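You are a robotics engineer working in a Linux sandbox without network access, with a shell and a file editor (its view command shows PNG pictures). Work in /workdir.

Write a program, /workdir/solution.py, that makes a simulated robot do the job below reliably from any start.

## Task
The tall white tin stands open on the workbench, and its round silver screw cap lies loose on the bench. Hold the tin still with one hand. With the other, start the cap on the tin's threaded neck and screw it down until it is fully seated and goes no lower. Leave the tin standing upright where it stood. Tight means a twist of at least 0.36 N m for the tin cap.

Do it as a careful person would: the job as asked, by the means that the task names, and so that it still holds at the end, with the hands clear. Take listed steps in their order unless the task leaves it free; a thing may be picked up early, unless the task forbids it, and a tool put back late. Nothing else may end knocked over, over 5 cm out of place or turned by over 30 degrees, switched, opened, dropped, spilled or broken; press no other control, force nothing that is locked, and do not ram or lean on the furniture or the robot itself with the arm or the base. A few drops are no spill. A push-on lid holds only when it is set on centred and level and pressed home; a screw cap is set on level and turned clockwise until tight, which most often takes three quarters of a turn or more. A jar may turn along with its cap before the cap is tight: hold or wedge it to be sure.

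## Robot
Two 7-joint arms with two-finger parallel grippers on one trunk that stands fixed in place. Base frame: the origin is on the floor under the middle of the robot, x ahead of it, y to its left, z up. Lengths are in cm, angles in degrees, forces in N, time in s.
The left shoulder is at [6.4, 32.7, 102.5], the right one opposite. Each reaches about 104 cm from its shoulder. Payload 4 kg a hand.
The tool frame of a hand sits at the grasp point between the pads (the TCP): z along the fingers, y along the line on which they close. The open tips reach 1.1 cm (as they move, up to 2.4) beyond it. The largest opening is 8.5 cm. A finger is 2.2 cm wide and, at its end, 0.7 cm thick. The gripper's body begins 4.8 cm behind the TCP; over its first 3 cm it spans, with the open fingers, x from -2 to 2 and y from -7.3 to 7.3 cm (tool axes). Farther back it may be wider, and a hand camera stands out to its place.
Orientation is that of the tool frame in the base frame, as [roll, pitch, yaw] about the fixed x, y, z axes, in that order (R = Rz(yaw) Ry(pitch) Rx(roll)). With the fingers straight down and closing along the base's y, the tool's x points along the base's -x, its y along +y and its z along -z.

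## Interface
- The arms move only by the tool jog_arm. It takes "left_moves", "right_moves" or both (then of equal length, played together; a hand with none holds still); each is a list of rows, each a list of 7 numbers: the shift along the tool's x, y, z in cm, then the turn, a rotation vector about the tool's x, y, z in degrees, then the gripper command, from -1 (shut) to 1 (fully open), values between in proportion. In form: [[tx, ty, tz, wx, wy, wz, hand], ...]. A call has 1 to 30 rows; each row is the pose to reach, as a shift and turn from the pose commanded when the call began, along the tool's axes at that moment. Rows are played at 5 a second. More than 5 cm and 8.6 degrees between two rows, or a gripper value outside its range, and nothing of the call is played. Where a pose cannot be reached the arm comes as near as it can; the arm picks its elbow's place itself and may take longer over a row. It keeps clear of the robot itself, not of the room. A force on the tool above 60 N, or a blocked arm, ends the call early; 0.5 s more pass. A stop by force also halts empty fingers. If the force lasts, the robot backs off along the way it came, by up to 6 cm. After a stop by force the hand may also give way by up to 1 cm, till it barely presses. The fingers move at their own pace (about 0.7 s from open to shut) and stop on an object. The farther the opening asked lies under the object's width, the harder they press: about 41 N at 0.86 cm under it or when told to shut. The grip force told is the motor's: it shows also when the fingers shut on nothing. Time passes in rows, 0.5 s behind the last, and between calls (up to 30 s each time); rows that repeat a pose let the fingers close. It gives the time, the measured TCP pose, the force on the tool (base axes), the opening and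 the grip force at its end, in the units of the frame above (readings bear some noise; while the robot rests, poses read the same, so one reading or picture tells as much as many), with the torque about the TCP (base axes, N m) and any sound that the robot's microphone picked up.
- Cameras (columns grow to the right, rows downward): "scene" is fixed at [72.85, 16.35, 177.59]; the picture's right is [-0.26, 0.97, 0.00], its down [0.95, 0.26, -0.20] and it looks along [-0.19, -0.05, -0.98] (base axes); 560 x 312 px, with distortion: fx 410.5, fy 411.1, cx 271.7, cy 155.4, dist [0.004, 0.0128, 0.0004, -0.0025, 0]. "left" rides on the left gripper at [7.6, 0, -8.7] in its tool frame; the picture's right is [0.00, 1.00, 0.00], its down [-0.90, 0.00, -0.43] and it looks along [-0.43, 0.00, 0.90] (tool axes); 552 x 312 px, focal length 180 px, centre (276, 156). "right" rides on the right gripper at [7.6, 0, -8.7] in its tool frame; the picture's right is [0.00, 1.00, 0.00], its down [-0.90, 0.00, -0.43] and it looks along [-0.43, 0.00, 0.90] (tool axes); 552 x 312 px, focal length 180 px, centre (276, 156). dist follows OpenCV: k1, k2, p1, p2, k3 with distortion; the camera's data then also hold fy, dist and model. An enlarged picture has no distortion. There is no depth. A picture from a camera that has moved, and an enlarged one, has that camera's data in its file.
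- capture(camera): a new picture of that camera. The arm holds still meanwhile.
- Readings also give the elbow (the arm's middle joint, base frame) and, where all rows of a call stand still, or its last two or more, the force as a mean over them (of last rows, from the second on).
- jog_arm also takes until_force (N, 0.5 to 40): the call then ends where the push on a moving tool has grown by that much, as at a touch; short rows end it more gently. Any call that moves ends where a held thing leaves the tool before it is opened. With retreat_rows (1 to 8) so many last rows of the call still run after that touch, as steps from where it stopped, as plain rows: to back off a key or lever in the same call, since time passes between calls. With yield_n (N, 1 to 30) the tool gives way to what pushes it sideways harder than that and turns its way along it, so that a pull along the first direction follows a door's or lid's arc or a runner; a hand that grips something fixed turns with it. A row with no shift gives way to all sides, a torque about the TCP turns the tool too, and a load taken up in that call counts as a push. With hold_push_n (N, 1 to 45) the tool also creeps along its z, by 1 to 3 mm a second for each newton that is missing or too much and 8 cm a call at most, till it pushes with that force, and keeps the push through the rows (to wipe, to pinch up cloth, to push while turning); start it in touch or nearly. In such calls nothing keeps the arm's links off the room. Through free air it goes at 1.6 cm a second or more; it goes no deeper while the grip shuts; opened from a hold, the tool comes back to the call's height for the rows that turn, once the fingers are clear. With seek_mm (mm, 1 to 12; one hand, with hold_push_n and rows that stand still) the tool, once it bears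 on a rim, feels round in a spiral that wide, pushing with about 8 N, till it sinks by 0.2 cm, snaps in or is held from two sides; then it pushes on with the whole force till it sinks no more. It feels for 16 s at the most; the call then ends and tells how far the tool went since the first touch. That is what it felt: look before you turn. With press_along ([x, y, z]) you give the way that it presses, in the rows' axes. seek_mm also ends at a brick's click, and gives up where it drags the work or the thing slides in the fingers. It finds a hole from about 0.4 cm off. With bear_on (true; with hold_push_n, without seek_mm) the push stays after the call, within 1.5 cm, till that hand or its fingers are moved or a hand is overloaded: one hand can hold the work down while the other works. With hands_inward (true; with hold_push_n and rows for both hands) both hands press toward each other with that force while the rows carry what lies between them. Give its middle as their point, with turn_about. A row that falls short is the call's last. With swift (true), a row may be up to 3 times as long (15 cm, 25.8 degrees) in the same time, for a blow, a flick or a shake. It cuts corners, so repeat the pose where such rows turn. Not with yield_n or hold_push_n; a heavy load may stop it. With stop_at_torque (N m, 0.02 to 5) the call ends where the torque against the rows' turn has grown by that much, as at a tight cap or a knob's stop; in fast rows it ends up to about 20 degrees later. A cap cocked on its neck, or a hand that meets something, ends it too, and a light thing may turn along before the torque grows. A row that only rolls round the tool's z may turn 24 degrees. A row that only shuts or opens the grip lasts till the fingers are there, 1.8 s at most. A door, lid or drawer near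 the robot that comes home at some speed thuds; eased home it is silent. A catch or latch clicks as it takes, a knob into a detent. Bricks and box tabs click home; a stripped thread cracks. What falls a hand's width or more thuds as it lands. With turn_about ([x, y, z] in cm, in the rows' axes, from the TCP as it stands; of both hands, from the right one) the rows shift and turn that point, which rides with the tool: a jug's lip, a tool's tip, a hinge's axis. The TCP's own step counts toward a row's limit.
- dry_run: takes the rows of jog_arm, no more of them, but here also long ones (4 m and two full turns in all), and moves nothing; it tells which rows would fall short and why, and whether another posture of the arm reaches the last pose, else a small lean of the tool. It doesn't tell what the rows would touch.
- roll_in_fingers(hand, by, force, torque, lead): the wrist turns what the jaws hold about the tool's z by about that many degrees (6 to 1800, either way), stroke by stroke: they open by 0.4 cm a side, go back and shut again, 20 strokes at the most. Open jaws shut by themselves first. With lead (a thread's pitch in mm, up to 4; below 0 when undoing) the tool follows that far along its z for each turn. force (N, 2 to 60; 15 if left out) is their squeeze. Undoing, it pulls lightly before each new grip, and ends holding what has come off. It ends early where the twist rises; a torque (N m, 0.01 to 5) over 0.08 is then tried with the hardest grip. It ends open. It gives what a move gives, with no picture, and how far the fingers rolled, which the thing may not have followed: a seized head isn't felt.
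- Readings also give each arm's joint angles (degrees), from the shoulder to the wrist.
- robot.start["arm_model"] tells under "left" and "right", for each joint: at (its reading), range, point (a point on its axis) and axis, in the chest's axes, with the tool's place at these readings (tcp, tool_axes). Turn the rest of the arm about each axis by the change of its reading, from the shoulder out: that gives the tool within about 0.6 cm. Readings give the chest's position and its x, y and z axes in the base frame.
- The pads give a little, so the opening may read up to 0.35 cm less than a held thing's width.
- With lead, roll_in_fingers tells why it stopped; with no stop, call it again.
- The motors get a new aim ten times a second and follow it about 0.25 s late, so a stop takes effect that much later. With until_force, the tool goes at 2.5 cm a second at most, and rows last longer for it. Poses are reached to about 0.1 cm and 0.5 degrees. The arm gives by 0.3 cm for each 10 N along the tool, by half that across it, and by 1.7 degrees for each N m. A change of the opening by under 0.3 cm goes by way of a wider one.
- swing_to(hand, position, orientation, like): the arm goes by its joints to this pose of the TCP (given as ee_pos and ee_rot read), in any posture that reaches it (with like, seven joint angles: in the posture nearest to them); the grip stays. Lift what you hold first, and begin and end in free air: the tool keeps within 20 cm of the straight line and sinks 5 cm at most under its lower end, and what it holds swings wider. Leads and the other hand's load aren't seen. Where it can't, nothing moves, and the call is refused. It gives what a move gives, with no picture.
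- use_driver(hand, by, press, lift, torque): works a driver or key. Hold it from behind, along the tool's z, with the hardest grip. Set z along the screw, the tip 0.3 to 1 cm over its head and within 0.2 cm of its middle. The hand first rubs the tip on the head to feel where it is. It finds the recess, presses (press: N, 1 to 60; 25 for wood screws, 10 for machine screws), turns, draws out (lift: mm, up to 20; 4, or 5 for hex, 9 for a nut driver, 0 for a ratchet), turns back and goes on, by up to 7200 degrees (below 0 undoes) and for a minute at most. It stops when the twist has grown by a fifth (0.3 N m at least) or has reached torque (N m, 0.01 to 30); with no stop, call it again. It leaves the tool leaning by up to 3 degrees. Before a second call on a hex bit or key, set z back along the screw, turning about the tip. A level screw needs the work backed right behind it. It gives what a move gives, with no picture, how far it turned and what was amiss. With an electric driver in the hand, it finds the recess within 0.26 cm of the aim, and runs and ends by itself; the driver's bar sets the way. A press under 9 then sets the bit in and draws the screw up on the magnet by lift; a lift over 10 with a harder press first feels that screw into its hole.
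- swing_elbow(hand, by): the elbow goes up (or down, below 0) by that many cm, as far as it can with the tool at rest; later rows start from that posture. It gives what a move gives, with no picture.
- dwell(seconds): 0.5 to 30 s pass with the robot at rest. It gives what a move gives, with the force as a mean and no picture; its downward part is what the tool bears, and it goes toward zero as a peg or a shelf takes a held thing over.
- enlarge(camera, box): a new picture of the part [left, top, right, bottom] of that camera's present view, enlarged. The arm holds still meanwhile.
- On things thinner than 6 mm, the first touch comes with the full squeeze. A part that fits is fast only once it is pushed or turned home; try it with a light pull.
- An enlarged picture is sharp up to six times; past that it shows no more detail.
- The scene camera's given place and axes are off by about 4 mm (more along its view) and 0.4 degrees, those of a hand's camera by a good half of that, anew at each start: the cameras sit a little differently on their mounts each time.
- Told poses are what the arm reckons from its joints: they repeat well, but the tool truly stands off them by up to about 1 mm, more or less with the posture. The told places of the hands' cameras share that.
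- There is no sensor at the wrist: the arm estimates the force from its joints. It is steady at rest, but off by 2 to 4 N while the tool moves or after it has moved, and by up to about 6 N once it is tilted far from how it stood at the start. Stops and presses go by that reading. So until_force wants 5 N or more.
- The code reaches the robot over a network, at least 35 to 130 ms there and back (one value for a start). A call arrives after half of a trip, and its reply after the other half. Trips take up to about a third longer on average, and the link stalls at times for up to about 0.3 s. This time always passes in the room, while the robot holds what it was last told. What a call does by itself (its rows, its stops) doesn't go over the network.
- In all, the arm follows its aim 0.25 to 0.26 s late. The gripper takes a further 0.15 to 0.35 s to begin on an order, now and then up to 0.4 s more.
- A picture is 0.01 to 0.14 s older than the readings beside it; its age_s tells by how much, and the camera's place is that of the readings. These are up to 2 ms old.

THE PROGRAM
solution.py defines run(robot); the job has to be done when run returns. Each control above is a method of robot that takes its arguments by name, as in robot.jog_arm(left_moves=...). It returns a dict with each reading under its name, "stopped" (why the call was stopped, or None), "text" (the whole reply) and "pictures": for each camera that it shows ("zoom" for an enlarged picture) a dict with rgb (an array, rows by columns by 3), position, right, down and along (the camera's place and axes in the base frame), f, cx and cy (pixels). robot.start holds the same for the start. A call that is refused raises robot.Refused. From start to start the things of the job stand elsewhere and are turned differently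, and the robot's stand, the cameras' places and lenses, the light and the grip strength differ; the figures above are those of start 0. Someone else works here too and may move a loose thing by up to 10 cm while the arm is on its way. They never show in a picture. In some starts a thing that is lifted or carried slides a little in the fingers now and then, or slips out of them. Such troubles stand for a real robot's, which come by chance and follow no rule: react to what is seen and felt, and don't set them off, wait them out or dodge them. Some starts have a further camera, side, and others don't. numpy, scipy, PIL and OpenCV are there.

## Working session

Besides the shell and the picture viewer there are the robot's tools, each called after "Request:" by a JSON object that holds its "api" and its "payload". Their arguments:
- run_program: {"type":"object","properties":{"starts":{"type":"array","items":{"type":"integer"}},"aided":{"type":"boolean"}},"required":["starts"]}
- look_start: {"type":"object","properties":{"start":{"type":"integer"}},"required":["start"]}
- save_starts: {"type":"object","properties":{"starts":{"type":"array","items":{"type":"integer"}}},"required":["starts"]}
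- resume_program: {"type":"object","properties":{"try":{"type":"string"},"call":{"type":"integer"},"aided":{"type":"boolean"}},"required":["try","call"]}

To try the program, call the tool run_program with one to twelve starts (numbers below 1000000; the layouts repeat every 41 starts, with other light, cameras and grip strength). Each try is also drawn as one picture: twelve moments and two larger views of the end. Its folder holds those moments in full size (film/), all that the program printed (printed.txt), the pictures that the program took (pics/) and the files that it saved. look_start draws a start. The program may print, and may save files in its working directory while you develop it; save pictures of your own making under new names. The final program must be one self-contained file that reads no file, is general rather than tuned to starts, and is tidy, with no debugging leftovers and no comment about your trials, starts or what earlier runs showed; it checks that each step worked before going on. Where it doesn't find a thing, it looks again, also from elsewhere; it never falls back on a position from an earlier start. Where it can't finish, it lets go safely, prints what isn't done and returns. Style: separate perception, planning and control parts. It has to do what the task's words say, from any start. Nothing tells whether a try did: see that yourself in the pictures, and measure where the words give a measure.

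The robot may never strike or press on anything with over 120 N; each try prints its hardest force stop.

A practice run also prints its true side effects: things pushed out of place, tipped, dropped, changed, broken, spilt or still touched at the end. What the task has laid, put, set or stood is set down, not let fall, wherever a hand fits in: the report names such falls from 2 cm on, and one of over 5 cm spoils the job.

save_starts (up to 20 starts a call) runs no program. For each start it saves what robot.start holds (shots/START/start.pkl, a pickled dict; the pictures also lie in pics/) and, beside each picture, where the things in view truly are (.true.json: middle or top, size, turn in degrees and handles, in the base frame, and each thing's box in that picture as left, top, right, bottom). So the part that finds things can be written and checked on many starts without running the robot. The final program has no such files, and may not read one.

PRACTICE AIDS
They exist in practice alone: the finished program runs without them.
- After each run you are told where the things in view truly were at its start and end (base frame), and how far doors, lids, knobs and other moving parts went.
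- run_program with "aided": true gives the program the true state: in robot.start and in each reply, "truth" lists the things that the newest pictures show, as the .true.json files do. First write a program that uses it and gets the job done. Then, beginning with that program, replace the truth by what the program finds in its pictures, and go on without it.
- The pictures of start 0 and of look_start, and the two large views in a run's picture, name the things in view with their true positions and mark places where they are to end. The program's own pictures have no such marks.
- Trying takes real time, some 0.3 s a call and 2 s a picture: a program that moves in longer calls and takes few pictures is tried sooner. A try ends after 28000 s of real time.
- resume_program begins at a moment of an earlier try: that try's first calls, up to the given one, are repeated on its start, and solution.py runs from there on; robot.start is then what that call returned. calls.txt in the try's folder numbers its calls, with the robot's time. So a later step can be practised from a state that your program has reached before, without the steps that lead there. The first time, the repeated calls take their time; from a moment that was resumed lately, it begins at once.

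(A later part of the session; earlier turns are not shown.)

```bash
cd /workdir && sed -n 1,480p solution.py
```

```text
"""Screw the loose cap onto the tall tin.

One hand grips the tin's body from the side.  The other, leaning so that it
reaches far, picks up the cap, sets it on the neck and turns it about the
neck's axis, stroke by stroke, until it is seated and tight.  The holding
hand's camera watches the neck from the side; the turning hand's camera looks
down on the neck and the bench.

The parts: perception (what pictures show), planning (poses and postures),
control (moves that check themselves) and the job (steps and their repetition).

Lengths are in cm, angles in degrees, forces in N and torques in N m.
"""
from contextlib import suppress
from dataclasses import dataclass, replace
from itertools import islice, permutations, product

import cv2
import numpy as np
from scipy.ndimage import gaussian_filter1d, map_coordinates, median_filter
from scipy.spatial.transform import Rotation

# The things of the job
TIN_RADIUS = 4.2
TIN_HEIGHT = 16.2
MOUTH_RADIUS = 1.5
NECK_PROFILE = ((1.55, 0.0), (1.55, -1.4))          # (radius, height over the rim)
BODY_PROFILE = ((3.3, -1.55), (TIN_RADIUS, -2.3), (TIN_RADIUS, -TIN_HEIGHT))
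CAP_RADIUS = 2.0
CAP_HEIGHT = 1.5
CAP_BORE = 1.7           # the radius of its open side
START_DEPTH = 0.85       # the cap's lower edge under the rim: resting on the thread
SEATED_DEPTH = 1.15      # ... and screwed home
PITCH = 0.4
TIGHT = 0.36

# The gripper
MAX_OPENING = 8.5
PAD_HALF_WIDTH = 1.1

UP = np.array([0.0, 0.0, 1.0])


class Failure(Exception):
    """A step did not work; the message says what was seen."""


class OutOfReach(Failure):
    """The hands cannot see or get at a thing in the way that they are placed."""


def heading(azimuth):
    """The level unit vector at this azimuth."""
    return np.array([np.cos(np.radians(azimuth)), np.sin(np.radians(azimuth)), 0.0])


def azimuth_of(vector):
    return float(np.degrees(np.arctan2(vector[1], vector[0])))


def at_height(point, z):
    return np.array([point[0], point[1], z])


def level_distance(a, b):
    return float(np.hypot(a[0] - b[0], a[1] - b[1]))


def wrapped(angle):
    return (angle + 180.0) % 360.0 - 180.0


@dataclass
class Pose:
    """A tool frame: its origin and, as columns, its axes."""
    point: np.ndarray
    axes: np.ndarray

    def shifted(self, shift):
        return Pose(self.point + shift, self.axes)

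    def to_base(self, local):
        return self.point + np.asarray(local) @ self.axes.T

    def to_local(self, point):
        return (np.asarray(point) - self.point) @ self.axes

    def turned(self, pivot, axis, angle):
        turn = Rotation.from_rotvec(np.asarray(axis) * angle, degrees=True).as_matrix()
        return Pose(pivot + turn @ (self.point - pivot), turn @ self.axes)

    def step_to(self, other):
        """Shift and rotation vector, in this frame, that lead to the other."""
        turn = Rotation.from_matrix(self.axes.T @ other.axes).as_rotvec(degrees=True)
        return self.to_local(other.point), turn

    def line_to(self, other, step, turn_step):
        """Evenly spaced poses up to the other, no farther apart than given."""
        shift, turn = self.step_to(other)
        count = int(np.ceil(max(np.linalg.norm(shift) / step, np.linalg.norm(turn) / turn_step, 1)))
        return [Pose(self.to_base(shift * part),
                     self.axes @ Rotation.from_rotvec(turn * part, degrees=True).as_matrix())
                for part in np.arange(1, count + 1) / count]


# ============================================================== perception

class View:
    """A picture with its camera, to be sampled at points of the room."""

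    def __init__(self, picture):
        rgb = cv2.GaussianBlur(picture["rgb"].astype(np.float32), (0, 0), 0.7) + 6.0
        self.grey = rgb.mean(axis=2)
        self.light = np.log(self.grey)
        self.warmth = np.log(rgb[..., 0] / rgb[..., 2])
        self.size = np.array(rgb.shape[1::-1])
        self.position = np.array(picture["position"], float)
        self.axes = np.array([picture[name] for name in ("right", "down", "along")], float)
        self.focal = np.array([picture["f"], picture.get("fy", picture["f"])])
        self.centre = np.array([picture["cx"], picture["cy"]])
        self.distortion = picture.get("dist", np.zeros(5))

    def project(self, points):
        local = (np.asarray(points) - self.position) @ self.axes.T
        depth = np.maximum(local[..., 2], 1e-3)
        x, y = np.clip(local[..., 0] / depth, -3, 3), np.clip(local[..., 1] / depth, -3, 3)
        k1, k2, p1, p2, k3 = self.distortion
        r2 = x * x + y * y
        near = np.minimum(r2, 1.5)
        gain = 1 + near * (k1 + near * (k2 + near * k3))
        bent = np.stack([x * gain + 2 * p1 * x * y + p2 * (r2 + 2 * x * x),
                         y * gain + 2 * p2 * x * y + p1 * (r2 + 2 * y * y)], axis=-1)
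        return bent * self.focal + self.centre

    def shows(self, points):
        pixels = self.project(points)
        return np.all((pixels >= 0) & (pixels <= self.size), axis=-1)

    def sample(self, channel, points):
        pixels = self.project(points) - 0.5
        return map_coordinates(channel, [pixels[..., 1], pixels[..., 0]], order=1, mode="nearest")

    def pixel_size(self, point):
        return float((point - self.position) @ self.axes[2] / self.focal[0])

    def box_around(self, point, radius):
        """The part of the picture to enlarge for a ball."""
        half = self.size * np.clip(radius / self.pixel_size(point) / self.size[1], 1 / 12, 1 / 2)
        middle = np.clip(self.project(point), half, self.size - half)
        return [int(round(value)) for value in (*(middle - half), *(middle + half))]


def ring_means(image, step, inner, outer, sectors=1):
    """For every pixel of a plan view, the means over the sectors of a ring round it."""
    reach = int(np.ceil(outer / step))
    x, y = np.mgrid[-reach:reach + 1, -reach:reach + 1] * step
    ring = (np.hypot(x, y) >= inner) & (np.hypot(x, y) <= outer)
    sector = np.floor(np.arctan2(y, x) / (2 * np.pi) * sectors) % sectors
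    kernels = [(ring & (sector == index)).astype(np.float32) for index in range(sectors)]
    return np.array([cv2.filter2D(image, -1, kernel / kernel.sum()) for kernel in kernels])


def level_grid(centre, reach, step):
    offsets = np.arange(-reach, reach + step / 2, step)
    x, y = np.meshgrid(offsets, offsets, indexing="ij")
    return centre + np.stack([x, y, np.zeros_like(x)], axis=-1)


def peaks(score, grid, least, count=3, apart=4.0):
    """The best separate maxima of a score map as (score, point)."""
    score, found = score.copy(), []
    while len(found) < count and score.max() > least:
        index = np.unravel_index(score.argmax(), score.shape)
        found.append((float(score[index]), grid[index]))
        score[np.linalg.norm(grid - grid[index], axis=-1) < apart] = -np.inf
    return found


def tin_candidates(view, centre, reach):
    """Places that look like a dark mouth in a round pale shoulder, best first."""
    step, found = 0.3, []
    for rise in (-12.0, 0.0, 12.0):
        grid = level_grid(centre + rise * UP, reach, step)
        light, warmth = view.sample(view.light, grid), view.sample(view.warmth, grid)
        mouth = ring_means(light, step, 0.0, 1.1)[0]
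        shoulder = ring_means(light, step, 2.1, 3.5, 8)
        around = ring_means(light, step, 5.0, 6.2, 8)
        tint = ring_means(warmth, step, 2.1, 3.5, 8)
        score = np.minimum(shoulder.min(axis=0) - mouth,
                           2 * np.sort(shoulder - around, axis=0)[2]) - 2 * np.ptp(tint, axis=0)
        found += peaks(np.where(view.shows(grid), score, -np.inf), grid, 0.2)
    return [point for _, point in sorted(found, key=lambda item: -item[0])]


def cap_candidates(view, centre, reach):
    """Places that look like a colourless disc on the brown bench, best first."""
    step = 0.25
    grid = level_grid(centre, reach + 3.5, step)
    warmth = view.sample(view.warmth, grid)
    disc = ring_means(warmth, step, 0.0, 1.6, 4)
    around = np.sort(ring_means(warmth, step, 2.5, 3.3, 12), axis=0)
    within = view.shows(grid) & (np.linalg.norm(grid - centre, axis=-1) < reach)
    score = np.where(within & (np.ptp(disc, axis=0) < 0.2), around[3] - disc.max(axis=0), -np.inf)
    return [point for _, point in peaks(score, grid, 0.1)]


@dataclass
class Circle:
    centre: np.ndarray
    radius: float
    share: float         # of the rays whose edge lies on the circle


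def fit_circle(view, channel, centre, radius, spread, wall=0.0):
    """The level circle near the given one across which the channel rises outward.

    With a wall under the circle, the outline on the camera's side is the wall's foot.
    """
    rays = np.array([heading(angle) for angle in range(0, 360, 4)])
    pixel = view.pixel_size(centre)
    tolerance = max(0.6 * pixel, 0.02 * radius)
    random = np.random.default_rng(0)
    for spread in (spread, min(spread, 0.15 * radius + 2 * pixel)):
        radii = radius + np.linspace(-spread, spread, int(4 * spread / pixel) + 9)
        middles = centre - wall * np.outer(rays @ (view.position - centre) > radius, UP)
        profiles = view.sample(channel, middles[:, None] + rays[:, None] * radii[:, None])
        rise = gaussian_filter1d(profiles, 2.0, axis=1, order=1, mode="nearest")
        edge = rays[:, :2] * radii[rise.argmax(axis=1)][:, None]
        system = np.column_stack([2 * edge, np.ones(len(edge))])
        squares = (edge ** 2).sum(axis=1)

        def through(chosen):
            solution = np.linalg.lstsq(system[chosen], squares[chosen], rcond=None)[0]
            size = np.sqrt(max(solution[2] + solution[:2] @ solution[:2], 1e-6))
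            miss = np.abs(np.linalg.norm(edge - solution[:2], axis=1) - size)
            return solution[:2], size, (miss < tolerance) & (abs(size - radius) <= spread)

        samples = (through(random.choice(len(edge), 3, replace=False))[2] for _ in range(120))
        on_circle = max(samples, key=np.sum)
        for _ in range(2):
            if on_circle.sum() < 6:
                return Circle(centre, radius, 0.0)
            offset, size, on_circle = through(on_circle)
        centre, radius = centre + np.append(offset, 0.0), size
    return Circle(centre, float(radius), float(on_circle.mean()))


def measure_mouth(view, guess):
    """The tin's mouth as a circle at the height of the guess, or None."""
    circle = fit_circle(view, view.grey, guess, MOUTH_RADIUS, 0.8)
    return circle if circle.share > 0.5 and abs(circle.radius / MOUTH_RADIUS - 1) < 0.3 else None


def split_bias(azimuths, sightings):
    """A point seen by a hand's camera from several azimuths, apart from that camera's own error.

    Returns the point's x and y and the error ahead and to the left; None if the views disagree.
    """
    system = np.vstack([np.column_stack([np.eye(2), heading(azimuth)[:2], heading(azimuth + 90)[:2]])
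                        for azimuth in azimuths])
    seen = np.concatenate([sighting[:2] for sighting in sightings])
    solution = np.linalg.lstsq(system, seen, rcond=None)[0]
    return None if np.abs(system @ solution - seen).max() > 0.15 else (solution[:2], solution[2:])


@dataclass
class LooseCap:
    foot: np.ndarray     # the point of the bench under its middle
    overturned: bool = False
    axis: float = None   # the azimuth of its axis, if it stands on edge


def measure_lying_cap(view, guess):
    """A cap that lies flat with its upper side near the guess, or None."""
    circle = fit_circle(view, view.warmth, guess, CAP_RADIUS, 0.9, CAP_HEIGHT)
    if circle.share > 0.5 and abs(circle.radius / CAP_RADIUS - 1) < 0.15:
        return LooseCap(circle.centre - CAP_HEIGHT * UP, is_overturned(view, circle.centre))
    return None


def measure_standing_cap(view, guess):
    """A cap that stands on edge near the guess, known by the ribs along its axis; or None."""
    per_mm = 0.1 / view.pixel_size(guess)
    slopes = np.gradient(cv2.GaussianBlur(view.light, (0, 0), 0.15 * per_mm))
    middles = level_grid(guess + (CAP_RADIUS - CAP_HEIGHT) * UP, 2.4, 0.15).reshape(-1, 1, 1, 3)
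    fits = []
    for azimuth in range(0, 180, 6):
        axis = heading(azimuth)
        facing = np.cross(axis, np.cross(view.position - guess, axis))
        spokes = Rotation.from_rotvec(np.outer(range(-65, 66, 10), axis), degrees=True).apply(
            CAP_RADIUS * facing / np.linalg.norm(facing))
        rib = view.project(guess + axis) - view.project(guess)
        across, along = (np.tanh(3 * per_mm * np.abs(x * slopes[1] + y * slopes[0]) / np.hypot(x, y))
                         for x, y in ((rib[1], -rib[0]), rib))
        ribbed = cv2.GaussianBlur(across - along, (0, 0), per_mm)
        lanes = middles + spokes + np.array([-1.2, -0.45, 0.0, 0.45, 1.2])[:, None, None] * axis
        means = view.sample(ribbed, lanes).mean(axis=2)
        scores = means[:, 1:4].mean(axis=1) - means[:, [0, 4]].max(axis=1).clip(0)
        fits.append((scores.max(), azimuth, middles[scores.argmax(), 0, 0]))
    score, azimuth, middle = max(fits)
    return LooseCap(middle - CAP_RADIUS * UP, axis=azimuth) if score > 0.22 else None


def is_overturned(view, top):
    """Whether a lying cap shows the sharp edge of its bore, where its closed side is smooth."""
    radii = np.arange(1.0, 1.9, 0.02)
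    rays = np.array([heading(angle) for angle in range(0, 360, 2)])
    polar = view.sample(view.light, top + rays[:, None] * radii[:, None])
    polar = gaussian_filter1d(polar, 3.0, axis=0, mode="wrap")
    slope = gaussian_filter1d(polar, 1.0, axis=1, order=1, mode="nearest")
    sharp = np.abs(slope - median_filter(slope, (1, 13), mode="nearest"))
    ring, plain = (np.median(sharp[:, np.abs(radii - radius) < 0.07].max(axis=1))
                   for radius in (CAP_BORE, 1.25))
    return ring - plain > 0.016


@dataclass
class CapSide:
    """The cap on or over the neck, as a camera beside the tin sees it."""
    toward: np.ndarray   # the level direction to the camera
    offset: float        # of its lower edge's middle from the neck's axis, to the camera's right
    height: float        # of that middle over the rim
    tilt: float          # about the direction to the camera
    score: float

    @property
    def is_level(self):
        return abs(self.tilt) < 3.5

    @property
    def is_started(self):
        return self.is_seated or (self.is_level and self.height < 0.25 - START_DEPTH)

    @property
    def is_seated(self):
        return abs(self.tilt) < 6.0 and self.height < -(START_DEPTH + SEATED_DEPTH) / 2


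def measure_cap_side(view, rim):
    """The pose near the rim that best fits the cap's outline and its knurled wall."""
    toward = heading(azimuth_of(view.position - rim))
    frame = np.array([toward, np.cross(UP, toward), UP])
    per_mm = 0.1 / view.pixel_size(rim)
    slopes = np.gradient(cv2.GaussianBlur(view.light, (0, 0), 0.2 * per_mm))
    level_edges, upright_edges = (np.tanh(4 * per_mm * np.abs(slope)) for slope in slopes)
    knurl = cv2.GaussianBlur(upright_edges, (0, 0), 1.2 * per_mm, sigmaY=0.3 * per_mm)
    foot = np.array([CAP_RADIUS * heading(angle) for angle in range(-72, 73, 6)])
    top = foot + (CAP_HEIGHT - 0.08) * UP
    flanks = np.array([CAP_RADIUS * heading(angle) + z * UP
                       for angle in (-80, 80) for z in np.arange(0.1, CAP_HEIGHT - 0.1, 0.15)])
    sideways = np.outer(np.sign(flanks[:, 1]), [0, 1, 0])

    def seen(channel, local, poses):
        turns = Rotation.from_euler("x", poses[:, 2:], degrees=True).as_matrix()
        middles = np.insert(poses[:, :2], 0, 0.0, axis=1)
        points = np.einsum("nij,kj->nki", turns, local) + middles[:, None]
        return view.sample(channel, rim + points @ frame).mean(axis=1)

    def border(edges, blur, local, outward, poses):
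        line = seen(cv2.GaussianBlur(edges, (0, 0), 5 * blur * per_mm), local, poses)
        inside, outside = (seen(knurl, local + way * outward, poses) for way in (-0.2, 0.17))
        return 0.5 * line + inside - outside

    best, step, counts = np.zeros(3), np.array([0.15, 0.1, 3.0]), (7, 15, 9)
    for _ in range(4):
        poses = best + step * np.array(list(product(*[range(-n, n + 1) for n in counts])))
        scores = (border(level_edges, step[1], foot, -UP, poses)
                  + border(level_edges, step[1], top, UP, poses)
                  + 0.7 * border(upright_edges, step[0], flanks, sideways, poses))
        best, step, counts = poses[scores.argmax()], step / 2, (3, 3, 3)
    return CapSide(toward, *map(float, best), float(scores.max()))


def tin_outline(view, mouth):
    """Points along the tin's outline in this view, and the outward normals there."""
    points, normals = [], []
    for profile in (NECK_PROFILE, BODY_PROFILE):
        rings = np.array([mouth + radius * heading(angle) + z * UP
                          for radius, z in profile for angle in range(0, 360, 10)])
        hull = rings[cv2.convexHull(view.project(rings).astype(np.float32),
                                    returnPoints=False)[:, 0]]
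        for a, b in zip(hull, np.roll(hull, -1, axis=0)):
            normal = np.cross(b - a, a - view.position)
            normal *= np.sign(normal @ (a - rings.mean(axis=0))) / np.linalg.norm(normal)
            count = max(1, round(np.linalg.norm(b - a) / 0.35))
            points += [a + (b - a) * (index + 0.5) / count for index in range(count)]
            normals += [normal] * count
    points, normals = np.array(points), np.array(normals)
    above_palm = view.project(points)[:, 1] < 0.8 * view.size[1]
    return points[above_palm], normals[above_palm]


def measure_tin(view, guess, reach, least_share):
    """The middle of the tin's rim, from its outline in a hand's side view.

    None unless that share of the outline shows as an edge, within reach of the guess.
    """
    mouth, step, count = np.array(guess, float), reach / 6, 6
    while step > 0.012:
        points, normals = tin_outline(view, mouth)
        if len(points) < 40:
            return None
        shifts = step * np.array(list(product(range(-count, count + 1), repeat=3)))
        places = points + shifts[:, None]
        across = normals * max(0.7 * step, view.pixel_size(mouth))
        grey = [view.sample(view.grey, places + k * across) for k in (1, -1, -3)]
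        warmth = [view.sample(view.warmth, places + k * across) for k in (1, -1, -3)]
        white = np.median(grey[2], axis=1, keepdims=True)
        edge, inside = (np.sqrt(np.minimum(np.abs(grey[k] - grey[k + 1]) / white
                                           + np.abs(warmth[k] - warmth[k + 1]), 0.8))
                        for k in (0, 1))
        best = (edge - 0.7 * inside).mean(axis=1).argmax()
        mouth, step, count = mouth + shifts[best], step / 2, 3
    share = np.mean((edge[best] > 0.22) & (edge[best] > inside[best]))
    return mouth if share > least_share and np.abs(mouth - guess).max() < reach else None


def sideways_error(view, tool, opening):
    """How far along the tool's y the hand's camera shows its own pads out of place."""
    offsets = np.arange(-0.9, 0.9, 0.01)
    errors = []
    for side in (-1, 1):
        local = np.array([[[PAD_HALF_WIDTH, side * opening / 2 + offset, z]
                           for z in np.linspace(-2.0, 0.3, 16)] for offset in offsets])
        profile = view.sample(view.grey, tool.to_base(local)).mean(axis=1)
        errors.append(offsets[(side * gaussian_filter1d(profile, 4.0, order=1)).argmax()])
    return float(np.mean(errors))


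# ================================================================ planning

HOLD_DROP = 6.7          # the holding hand under the rim: its camera then sees the neck
HOLD_STANDOFF = 17.0
SWING_RISE = 18.0        # over the rim, where a hand may turn about freely
PAD_CLEARANCE = 0.2      # the pads end this far above the cap's lower edge
CAP_OPENING = 5.8        # of the fingers round the cap
LOOK_RISE = 3.0          # of the pads over the cap's or the neck's top, for a close look
CARRY_RISE = 3.0         # of the cap's lower edge over the rim
HOVER_RISE = 0.8         # ... where its seat in the fingers is checked
PRESS_DEPTH = 0.15       # the hand leads the cap down its thread by this much
LONGEST_STROKE = 90.0
SHORTEST_STROKE = 50.0
TILTS = (25.0, 40.0, 50.0, 60.0)
LINK_RADIUS = 5.0


def hand_axes(azimuth, tilt):
    """Fingers leaning from straight down toward the azimuth, closing level, camera on top."""
    return Rotation.from_euler("xyz", [180.0, -tilt, azimuth], degrees=True).as_matrix()


def tilt_of(tool):
    return float(np.degrees(np.arcsin(np.clip(tool.axes[2, 0], -1, 1))))


def tip_reach(opening):
    """How far the finger tips reach beyond the TCP: they swing on a parallelogram."""
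    return float(np.sqrt(5.71 ** 2 - (3.76 - (MAX_OPENING - opening) / 2) ** 2) - 3.2)


def pad_corner(opening):
    """The lowest corner of a leaning hand's pads, in the tool frame."""
    return np.array([-PAD_HALF_WIDTH, 0.0, tip_reach(opening)])


def cap_grasp(cap_bottom, azimuth, tilt):
    """The pose that holds a level cap whose lower edge has its middle at this point."""
    axes = hand_axes(azimuth, tilt)
    return Pose(cap_bottom + PAD_CLEARANCE * UP - axes @ pad_corner(2 * CAP_RADIUS), axes)


def tin_grasp(mouth, azimuth, standoff=0.0):
    return Pose(mouth - HOLD_DROP * UP - standoff * heading(azimuth), hand_axes(azimuth, 90.0))


def hand_balls(tool, opening):
    """Balls (x, y, z, radius) that enclose a gripper with its camera and wrist."""
    half, tip = opening / 2, tip_reach(opening)
    local = [(0, 0, -9, 4.0), (7.6, 0, -9.7, 2.3)] + [(0, 0, z, 4.8) for z in (-15, -20, -25, -31)]
    for side in (-1, 1):
```

View /workdir/runs/031_start20074/film.png

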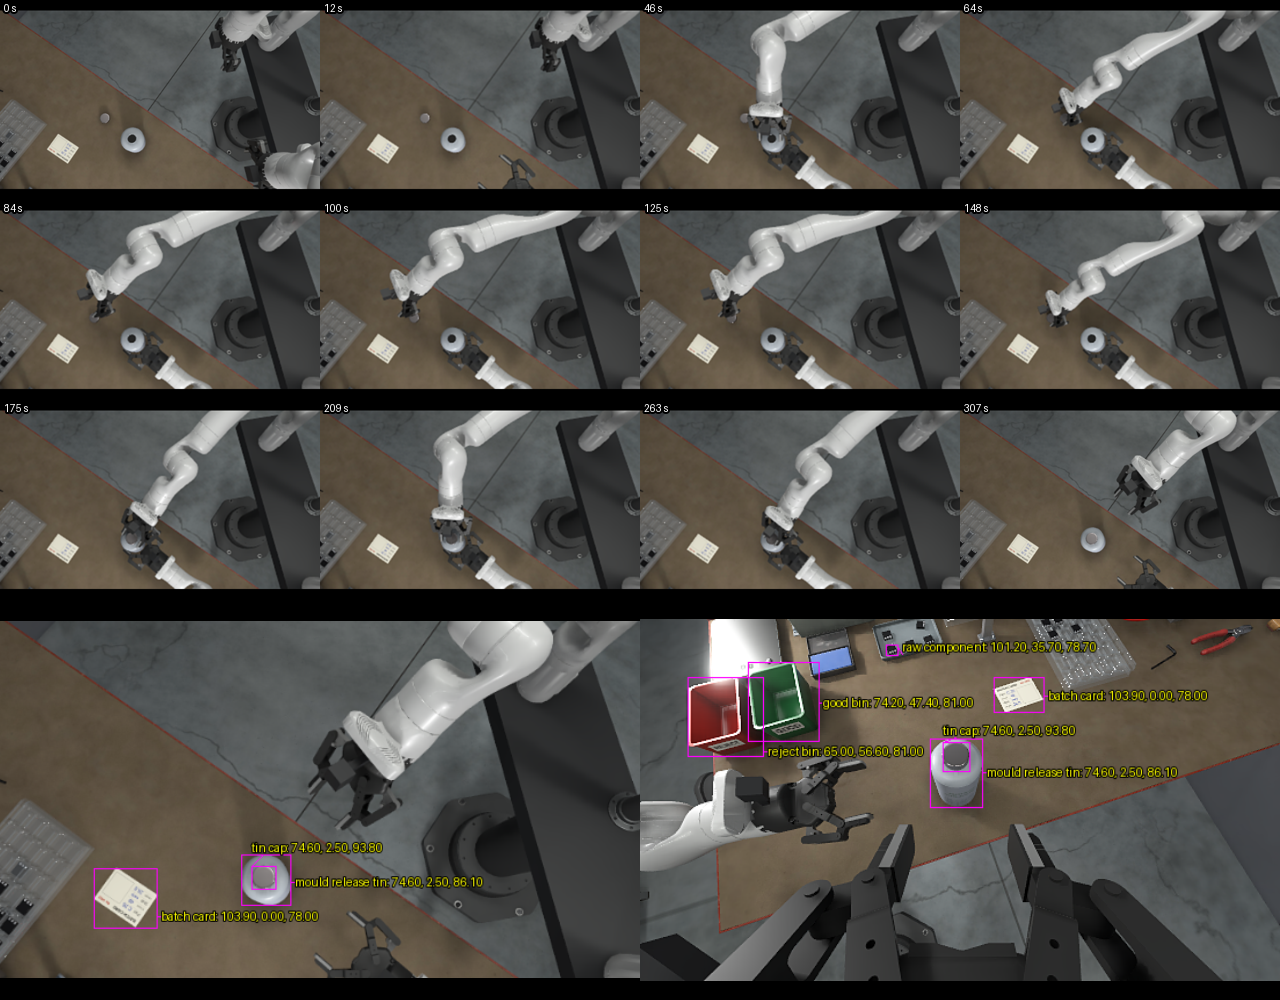

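View /workdir/runs/031_start20081/film.png

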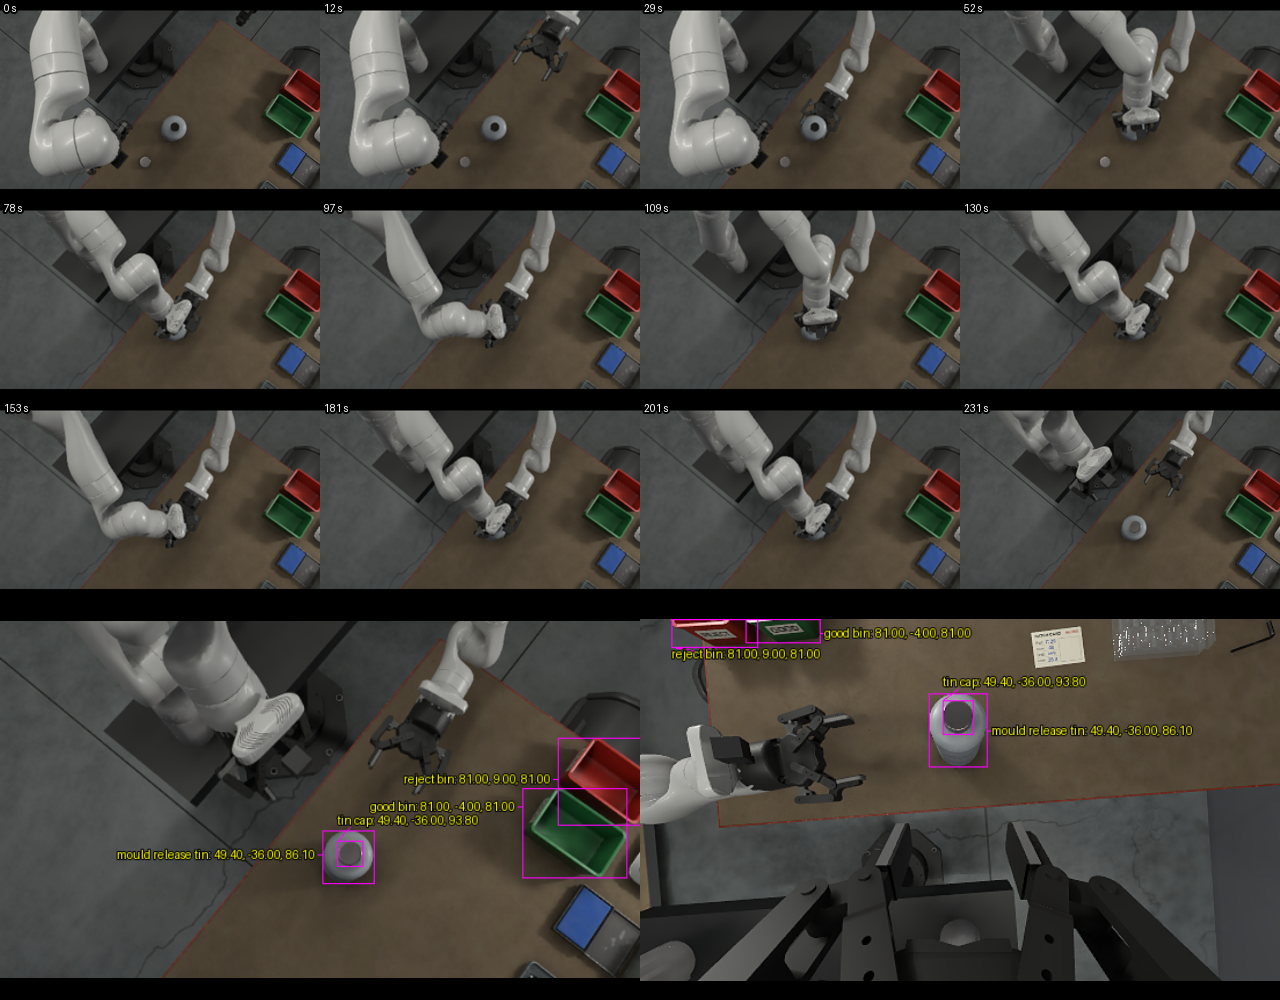

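```bash
cd /workdir && sed -n 480,940p solution.py
```

```text
    for side in (-1, 1):
        local += [(0, side * (half + 0.2), tip - 1.0, 1.2), (0, side * (half + 0.8), tip - 3.5, 1.6),
                  (0, side * (half + 1.2), -5.0, 2.2), (5.5, side * 2.5, -16, 3.0)]
    local = np.array(local, float)
    return np.column_stack([tool.to_base(local[:, :3]), local[:, 3]])


def tin_balls(mouth):
    body = [(*(mouth - drop * UP), TIN_RADIUS) for drop in np.arange(5.5, TIN_HEIGHT, 1.5)]
    shoulder = [(*(mouth + 2.9 * heading(angle) - 2.8 * UP), 1.4) for angle in range(0, 360, 30)]
    return np.array(body + shoulder + [(*(mouth - 1.4 * UP), 1.7)])


def gap(balls, others):
    if len(others) == 0:
        return np.inf
    distance = np.linalg.norm(balls[:, None, :3] - others[None, :, :3], axis=2)
    return float((distance - balls[:, None, 3] - others[None, :, 3]).min())


class Arm:
    """Kinematics of one arm, built from the model that the robot gives."""

    def __init__(self, start, side):
        model = start["arm_model"][side]
        chest = Pose(np.array(start["chest position"]), np.array(start["chest axes"]).T)
        self.side = side
        self.rest = np.array(model["at"])
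        self.points = chest.to_base(model["point"])
        self.axes = np.array(model["axis"]) @ chest.axes.T
        self.tool = Pose(chest.to_base(model["tcp"]), chest.axes @ np.array(model["tool_axes"]).T)
        self.shoulder = at_height(self.points[0], self.points[1][2])
        margins = np.array([[6, -6]] * 3 + [[24, -6]] + [[6, -6]] * 3)
        self.lowest, self.highest = (np.array(model["range"]) + margins).T

    def forward(self, joints):
        """The tool's pose, and a point and the direction of each joint's axis."""
        turns = Rotation.from_rotvec(self.axes * (joints - self.rest)[:, None], degrees=True)
        frame, points, axes = Pose(np.zeros(3), np.eye(3)), [], []
        for point, axis, turn in zip(self.points, self.axes, turns.as_matrix()):
            points.append(frame.to_base(point))
            axes.append(frame.axes @ axis)
            frame = Pose(points[-1] - frame.axes @ turn @ point, frame.axes @ turn)
        tool = Pose(frame.to_base(self.tool.point), frame.axes @ self.tool.axes)
        return tool, np.array(points), np.array(axes)

    def solve(self, pose, joints):
        """Joint angles near the given ones that reach the pose with room to spare, or None."""
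        for _ in range(40):
            tool, points, axes = self.forward(joints)
            shift, turn = tool.step_to(pose)
            error = np.concatenate([tool.axes @ shift / 30, tool.axes @ np.radians(turn)])
            if np.linalg.norm(error) < 2e-3:
                return joints
            jacobian = np.vstack([np.cross(axes, tool.point - points).T / 30, axes.T])
            step = jacobian.T @ np.linalg.solve(jacobian @ jacobian.T + 0.003 * np.eye(6), error)
            step *= min(1.0, 0.4 / np.abs(step).max())
            joints = np.clip(joints + np.degrees(step), self.lowest, self.highest)
        return None

    def posture(self, pose):
        """A posture for the pose with the elbow high and the wrist not wound up, or None."""
        base = azimuth_of(pose.to_base([0, 0, -31.0]) - self.shoulder) * np.sign(self.axes[0][2])
        seeds = [np.array([base, 35.0, 0.0, 95.0, twist, bend, -twist / 2])
                 for twist, bend in product((0.0, 60.0, -60.0), (45.0, -45.0))]
        found = [joints for joints in (self.solve(pose, seed) for seed in seeds) if joints is not None]
        found = [joints for joints in found if abs(joints[4]) < 120 and abs(joints[6]) < 120]
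        return max(found, key=lambda joints: self.forward(joints)[1][3][2], default=None)

    def balls(self, joints, opening):
        tool, points, _ = self.forward(joints)
        links = np.vstack([np.linspace(points[1], points[3], 7), np.linspace(points[3], points[5], 6)])
        return np.vstack([hand_balls(tool, opening), np.insert(links, 3, LINK_RADIUS, axis=1)])

    def follow(self, joints, corners, opening, obstacles=(), room=1.0):
        """The posture after straight moves through the poses; None if out of reach or not clear."""
        if joints is None or any(gap(hand_balls(pose, opening), obstacles) < room for pose in corners):
            return None
        for corner in corners:
            for pose in self.forward(joints)[0].line_to(corner, 3.0, 10.0):
                before, joints = joints, self.solve(pose, joints)
                if joints is None or np.abs(joints - before).max() > 40:
                    return None
                if gap(self.balls(joints, opening), obstacles) < room:
                    return None
        return joints


@dataclass
class HoldPlan:
    azimuth: float
    entry: Pose              # high behind the tin
    posture: np.ndarray      # at the entry
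    balls: np.ndarray        # the arm as it holds the tin


@dataclass
class TurnPlan:
    tilt: float
    first: float             # the strokes run clockwise, from this azimuth ...
    last: float              # ... down to this one
    side_on: float           # where the holder's camera looks along the line of the grip
    entry: Pose
    posture: np.ndarray

    @property
    def middle(self):
        return (self.first + self.last) / 2

    @property
    def sweep(self):
        return self.first - self.last


@dataclass
class PickPlan:
    azimuth: float
    tilt: float
    high: Pose               # at carrying height

    def grasp(self, cap_bottom):
        return cap_grasp(cap_bottom, self.azimuth, self.tilt)

    def above(self, cap_bottom):
        return self.grasp(cap_bottom + (CAP_HEIGHT + LOOK_RISE) * UP)


@dataclass
class TurnOverPlan:
    pick: PickPlan
    rolling: list            # from over the picked cap to just over where it is stood on edge
    toppling: list           # the shut fingers reach over it and draw it down
    unrolling: list


def plan_holds(arm, other, mouth):
    """Ways for the arm to grip the tin, coming in from the side away from the other arm."""
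    straight = azimuth_of(mouth - arm.shoulder)
    away = np.sign(wrapped(straight - azimuth_of(mouth - other.shoulder)))
    for swing in (25, 35, 15, 45, 5, 60):
        azimuth = straight + away * swing
        low = tin_grasp(mouth, azimuth, HOLD_STANDOFF)
        entry = Pose(at_height(low.point, mouth[2] + SWING_RISE), low.axes)
        posture = arm.posture(entry)
        holding = arm.follow(posture, [low, tin_grasp(mouth, azimuth)], MAX_OPENING)
        if holding is not None:
            yield HoldPlan(azimuth, entry, posture, arm.balls(holding, MAX_OPENING))


def plan_turn(arm, mouth, tilt, hold):
    """The longest stroke round the neck at this tilt, clear of the holding arm; or None."""
    straight = azimuth_of(mouth - arm.shoulder)
    away = np.sign(wrapped(straight - hold.azimuth))

    def reached(joints, azimuth):
        if abs(wrapped(azimuth - hold.azimuth)) < 35:
            return None
        corners = [cap_grasp(mouth + rise * UP, azimuth, tilt) for rise in (CARRY_RISE, -SEATED_DEPTH)]
        return arm.follow(joints, corners, CAP_OPENING, hold.balls, 0.4)

    for middle in straight + away * np.array([0, 20, 40, -20, 60, 80]):
        above = cap_grasp(mouth + LOOK_RISE * UP, middle, tilt)
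        entry = Pose(at_height(above.point - 14 * heading(middle), mouth[2] + SWING_RISE), above.axes)
        posture = arm.posture(entry)
        joints = reached(posture, middle)
        if joints is None:
            continue
        ends, open_ends = {1: (middle, joints), -1: (middle, joints)}, [1, -1]
        while open_ends and ends[1][0] - ends[-1][0] < LONGEST_STROKE - 1:
            way = open_ends.pop(0)
            azimuth = ends[way][0] + 10 * way
            joints = reached(ends[way][1], azimuth)
            if joints is not None:
                ends[way] = (azimuth, joints)
                open_ends.append(way)
        first, last = ends[1][0], ends[-1][0]
        if first - last > SHORTEST_STROKE - 1:
            square = middle + wrapped(hold.azimuth + 90 * away - middle)
            return TurnPlan(tilt, first, last, np.clip(square, last + 10, first - 10), entry, posture)
    return None


def plan_picks(arm, joints, cap_bottom, mouth, hold, tilts):
    """Ways to the cap that stay clear of the tin and its holder, each with its last posture."""
    obstacles = np.vstack([tin_balls(mouth), hold.balls])
    straight = azimuth_of(cap_bottom - arm.shoulder)
    swings = sorted(range(-120, 121, 15), key=abs)
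    for room, tilt, swing, pull in product((1.5, 0.3), tilts, swings, (0.0, 6.0)):
        high = at_height(cap_bottom - pull * heading(straight), mouth[2] + CARRY_RISE)
        pick = PickPlan(straight + swing, tilt, cap_grasp(high, straight + swing, tilt))
        down = [pick.above(cap_bottom), pick.grasp(cap_bottom)]
        if gap(hand_balls(down[1], CAP_OPENING), obstacles) > room:
            over = arm.follow(joints, [pick.high], CAP_OPENING, obstacles, 0.3)
            grasping = arm.follow(over, down, CAP_OPENING, obstacles, room)
            if grasping is not None:
                yield pick, grasping


def plan_fetch(arm, joints, cap_bottom, mouth, hold, turn):
    """A pick after which the cap can be carried level on to the neck; or None."""
    tilts = sorted(TILTS, key=lambda tilt: abs(tilt - turn.tilt))
    for pick, grasping in plan_picks(arm, joints, cap_bottom, mouth, hold, tilts):
        onto = [cap_grasp(mouth + rise * UP, turn.side_on, pick.tilt)
                for rise in (CARRY_RISE, -SEATED_DEPTH)]
        if arm.follow(grasping, [pick.high] + onto, 2 * CAP_RADIUS, hold.balls, 0.4) is not None:
            return pick
    return None


def turn_over_moves(pick, cap_bottom, landing, azimuth, way, lift):
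    """The moves that stand an overturned cap on edge and topple it on to its open side.

    Half a roll of the leaning hand turns the cap by the sum of the tilts before and after it.
    """
    grasp = pick.grasp(cap_bottom)
    middle = grasp.to_local(cap_bottom + CAP_HEIGHT / 2 * UP)
    ahead = heading(azimuth)
    stand = landing + (CAP_RADIUS + CAP_HEIGHT / 2) * ahead

    def rolled(part, height):
        axes = hand_axes(azimuth + (1 - part) * wrapped(pick.azimuth - azimuth),
                         pick.tilt + part * (90 - 2 * pick.tilt))
        axes = axes @ Rotation.from_euler("z", 180 * way * part, degrees=True).as_matrix()
        return Pose(stand + height * UP - axes @ middle, axes)

    axes = rolled(1, 0.0).axes
    tip = axes @ (pad_corner(0.0) * [-1, 1, 1])
    toppling = [Pose(stand + along * ahead + z * UP - tip, axes)
                for along, z in ((0.0, 6.0), (2.8, 5.5), (2.8, 2.8), (-2.0, 3.8))]
    rolling = ([grasp.shifted(lift * UP), rolled(0, lift), rolled(0.5, 6.0), rolled(1, 5.0),
                rolled(1, CAP_RADIUS + 0.8)])
    return TurnOverPlan(pick, rolling, toppling, [rolled(part, 9.0) for part in (1, 0.5, 0)])


def plan_turn_over(arm, joints, cap_bottom, landing, mouth, hold):
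    """How to turn the cap over so that it lands near a known free place; or None."""
    obstacles = np.vstack([tin_balls(mouth), hold.balls])
    straight = azimuth_of(landing - arm.shoulder)
    outward, nearer = 4 * heading(azimuth_of(landing - mouth)), -6 * heading(straight)
    picks = islice(plan_picks(arm, joints, cap_bottom, mouth, hold, (50.0, 60.0)), 3)
    for (pick, grasping), lift, shift, swing in product(
            picks, (6.0, TIN_HEIGHT + CARRY_RISE + 1), (0.0, outward, nearer, outward + nearer),
            (20, -20, 40, -40)):
        plan = turn_over_moves(pick, cap_bottom, landing + shift, straight + swing,
                               np.sign(swing), lift)
        standing = arm.follow(grasping, plan.rolling, CAP_OPENING, obstacles, 0.3)
        toppled = arm.follow(standing, plan.toppling, CAP_OPENING, obstacles)
        if arm.follow(toppled, plan.unrolling, CAP_OPENING, obstacles, 0.3) is not None \
                and max(abs(standing[6]), abs(toppled[6])) < 160:
            return plan
    return None


def plan_topple(arm, joints, cap, landing, mouth, hold):
    """A pick and the moves that push a standing cap over, toward a known free place; or None."""
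    obstacles = np.vstack([tin_balls(mouth), hold.balls])
    foot = at_height(cap.foot, landing[2])
    ways = sorted((heading(cap.axis), -heading(cap.axis)), key=lambda way: way @ (foot - landing))
    picks = islice(plan_picks(arm, joints, foot, mouth, hold, TILTS), 6)
    for (pick, _), way in product(picks, ways):
        moves = [pick.grasp(foot + along * way + z * UP)
                 for along, z in ((-4.0, 7.0), (-4.0, 2.4), (2.0, 3.4), (2.0, 7.0))]
        if arm.follow(joints, [pick.high] + moves, 0.0, obstacles, 0.3) is not None:
            return pick, moves
    return None


def plan_job(arms, mouth, cap_bottom):
    """Which arm holds and which turns, and how: (holder, turner, hold plan, turn plan)."""
    def nearer_to_cap(arm):
        return level_distance(arm.shoulder, cap_bottom) - level_distance(arm.shoulder, mouth)

    for turner, holder in permutations(sorted(arms, key=nearer_to_cap)):
        near = level_distance(turner.shoulder, mouth) < 52
        for hold, tilt in product(plan_holds(holder, turner, mouth), TILTS if near else TILTS[1:]):
            turn = plan_turn(turner, mouth, tilt, hold)
            if turn and plan_fetch(turner, turn.posture, cap_bottom, mouth, hold, turn):
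                return holder.side, turner.side, hold, turn
    raise OutOfReach("the arms cannot reach both the tin and the cap")


def plan_rise(arm, joints, tool, z):
    """The tool at the height z, drawn toward the shoulder no more than it must be; or None."""
    inward = heading(azimuth_of(arm.shoulder - tool.point))
    raised = (Pose(at_height(tool.point + pull * inward, z), tool.axes) for pull in (0.0, 8.0, 16.0))
    return next((pose for pose in raised if arm.follow(joints, [pose], MAX_OPENING) is not None), None)


def recentred(grasp, side, neck):
    """The grasp that brings a cap, seen slid between the pads, level and centred over the neck."""
    axis = grasp.axes[:, 1]
    share = axis @ side.toward
    slid = np.cross(UP, axis) * side.offset / share + side.height * UP
    return grasp.turned(neck + slid, axis, -side.tilt / share).shifted(HOVER_RISE * UP - slid)


def arc_round(cap_bottom, tilt, begin, end):
    """Grasps on a cap, in small steps from one azimuth on to another."""
    azimuths = np.linspace(begin, end, int(abs(end - begin) / 4) + 2)[1:]
    return [cap_grasp(cap_bottom, azimuth, tilt) for azimuth in azimuths]


def lookouts(arm):
    """Poses high ahead of the shoulder from which the camera sees the bench, with their postures."""
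    for azimuth in np.sign(arm.shoulder[1]) * np.array([0.0, 40.0, -25.0]):
        pose = Pose(arm.shoulder + 42 * heading(azimuth) + 16 * UP, hand_axes(azimuth, 15.0))
        posture = arm.posture(pose)
        if posture is not None:
            yield pose, posture


# ================================================================= control

FIRM = 0.5               # a stroke ends at this twist, so as not to drag the tin round
PIECE = 10.0             # of a stroke, between two readings of the twist


class Camera:
    """Takes the pictures of one camera and looks for things in them."""

    def __init__(self, robot, name):
        self.robot, self.name, self.view = robot, name, None

    def look(self):
        self.view = View(self.robot.capture(camera=self.name)["pictures"][self.name])
        return self.view

    def look_closer(self, point, radius):
        """An enlarged picture of a ball, taken from the place of the last look."""
        box = self.view.box_around(point, radius)
        return View(self.robot.enlarge(camera=self.name, box=box)["pictures"]["zoom"])

    def find_tin(self, centre):
        """The middle of the open tin's rim, its distance taken from its size; or None."""
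        for guess in tin_candidates(self.look(), centre, 70.0)[:4]:
            zoom = self.look_closer(guess, 6.0)
            mouth = measure_mouth(zoom, guess)
            if mouth:
                return zoom.position + (mouth.centre - zoom.position) * MOUTH_RADIUS / mouth.radius
        return None

    def find_cap(self, centre, reach):
        """The loose cap near a point of the bench, or None."""
        for guess in cap_candidates(self.look(), centre + CAP_HEIGHT * UP, reach):
            zoom = self.look_closer(guess, 3.5)
            cap = measure_lying_cap(zoom, guess) or measure_standing_cap(zoom, guess)
            if cap:
                return cap
        return None


class Hand:
    """Moves one hand through poses of the base frame and keeps its latest readings."""

    def __init__(self, robot, side, readings):
        self.robot, self.side, self.readings = robot, side, readings
        self.arm, self.camera = Arm(robot.start, side), Camera(robot, side)
        self.aim = self.pose
        self.opening = min(self.read("grip_width"), MAX_OPENING)

    def read(self, name):
        return self.readings[f"{self.side}_{name}"]

    @property
    def pose(self):
        axes = Rotation.from_euler("xyz", self.read("ee_rot"), degrees=True).as_matrix()
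        return Pose(np.array(self.read("ee_pos")), axes)

    @property
    def joints(self):
        return np.array(self.read("joint angles"))

    def holds(self, width):
        return self.opening == 0 and abs(self.read("grip_width") - width) < 0.6

    def call(self, control, **arguments):
        try:
            reply = getattr(self.robot, control)(**arguments)
        except self.robot.Refused as refusal:
            raise Failure(f"{control} was refused: {refusal}") from refusal
        self.readings.update(reply)
        return reply

    def rows(self, poses):
        grip = 2 * self.opening / MAX_OPENING - 1
        rows = [[*map(float, np.concatenate(self.aim.step_to(pose))), grip] for pose in poses]
        return {f"{self.side}_moves": rows}

    def rest(self):
        """Come to rest; with no load on it, the tool then stands where it is aimed."""
        self.call("dwell", seconds=0.5)
        self.aim = self.pose

    def play(self, poses, **stops):
        """Run through the poses.  Returns why that was stopped, or None."""
        for first in range(0, len(poses), 30):
            part = poses[first:first + 30]
            stopped = self.call("jog_arm", **self.rows(part), **stops)["stopped"]
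            self.aim = self.pose if stopped else part[-1]
            if stopped:
                return stopped
        return None

    def move(self, poses, settle=3):
        """Run through the poses and settle for some rows at the last; any stop is a failure."""
        stopped = self.play(poses + poses[-1:] * settle)
        if stopped:
            self.rest()
            raise Failure(stopped)

    def go(self, *corners, step=2.5):
        """Move through free air in straight lines, and make sure of arriving."""
        for _ in range(3):
            poses = []
            for corner in corners:
                poses += (poses[-1] if poses else self.aim).line_to(corner, step, 5.0)
            self.move(poses)
            shift, turn = map(np.linalg.norm, self.pose.step_to(corners[-1]))
            if shift < 0.2 and turn < 1.2:
                return
            self.rest()
            corners = corners[-1:]
        if shift > 0.4 or turn > 2.0:
            raise Failure(f"the {self.side} hand fell short by {shift:.1f} cm and {turn:.0f} degrees")

    def feel(self, shift, step=0.15, force=6.0):
        """Shift slowly.  Returns the pose at which the hand met something, else None.

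        A far-stretched arm is soft and may be held back before it feels the force.
        """
        target = self.aim.shifted(shift)
        stopped = self.play(self.aim.line_to(target, step, 2.0) + [target] * 2, until_force=force)
        reached = self.pose
        if stopped:
            self.rest()
        elif np.linalg.norm(reached.point - target.point) > 0.4:
            self.move([reached])
        else:
            return None
        return max(reached, self.aim, key=lambda pose: pose.point @ shift)

    def seek_down(self):
        """Press down lightly and feel round until what is held sinks over a rim."""
        self.call("jog_arm", **self.rows([self.aim] * 3), hold_push_n=8.0, seek_mm=5.0,
                  press_along=(-UP @ self.aim.axes).tolist())
        self.rest()

    def swing_directly(self, target, posture):
        """Go by the joints to a pose whose fingers close level."""
        # Written out, since Euler angles of a level tool are not unique.
        orientation = [180.0, -tilt_of(target), azimuth_of(np.cross(UP, target.axes[:, 1]))]
        self.call("swing_to", hand=self.side, position=target.point.tolist(),
                  orientation=orientation, like=posture.tolist())
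        self.rest()
        if np.linalg.norm(self.aim.point - target.point) > 1.0:
            raise Failure(f"the {self.side} hand did not reach its place")

    def swing(self, target, posture):
        """Rise to the target's height, then go there by the joints, in two stages if need be."""
        if self.aim.point[2] < target.point[2] - 2:
            raised = plan_rise(self.arm, self.joints, self.aim, target.point[2])
```

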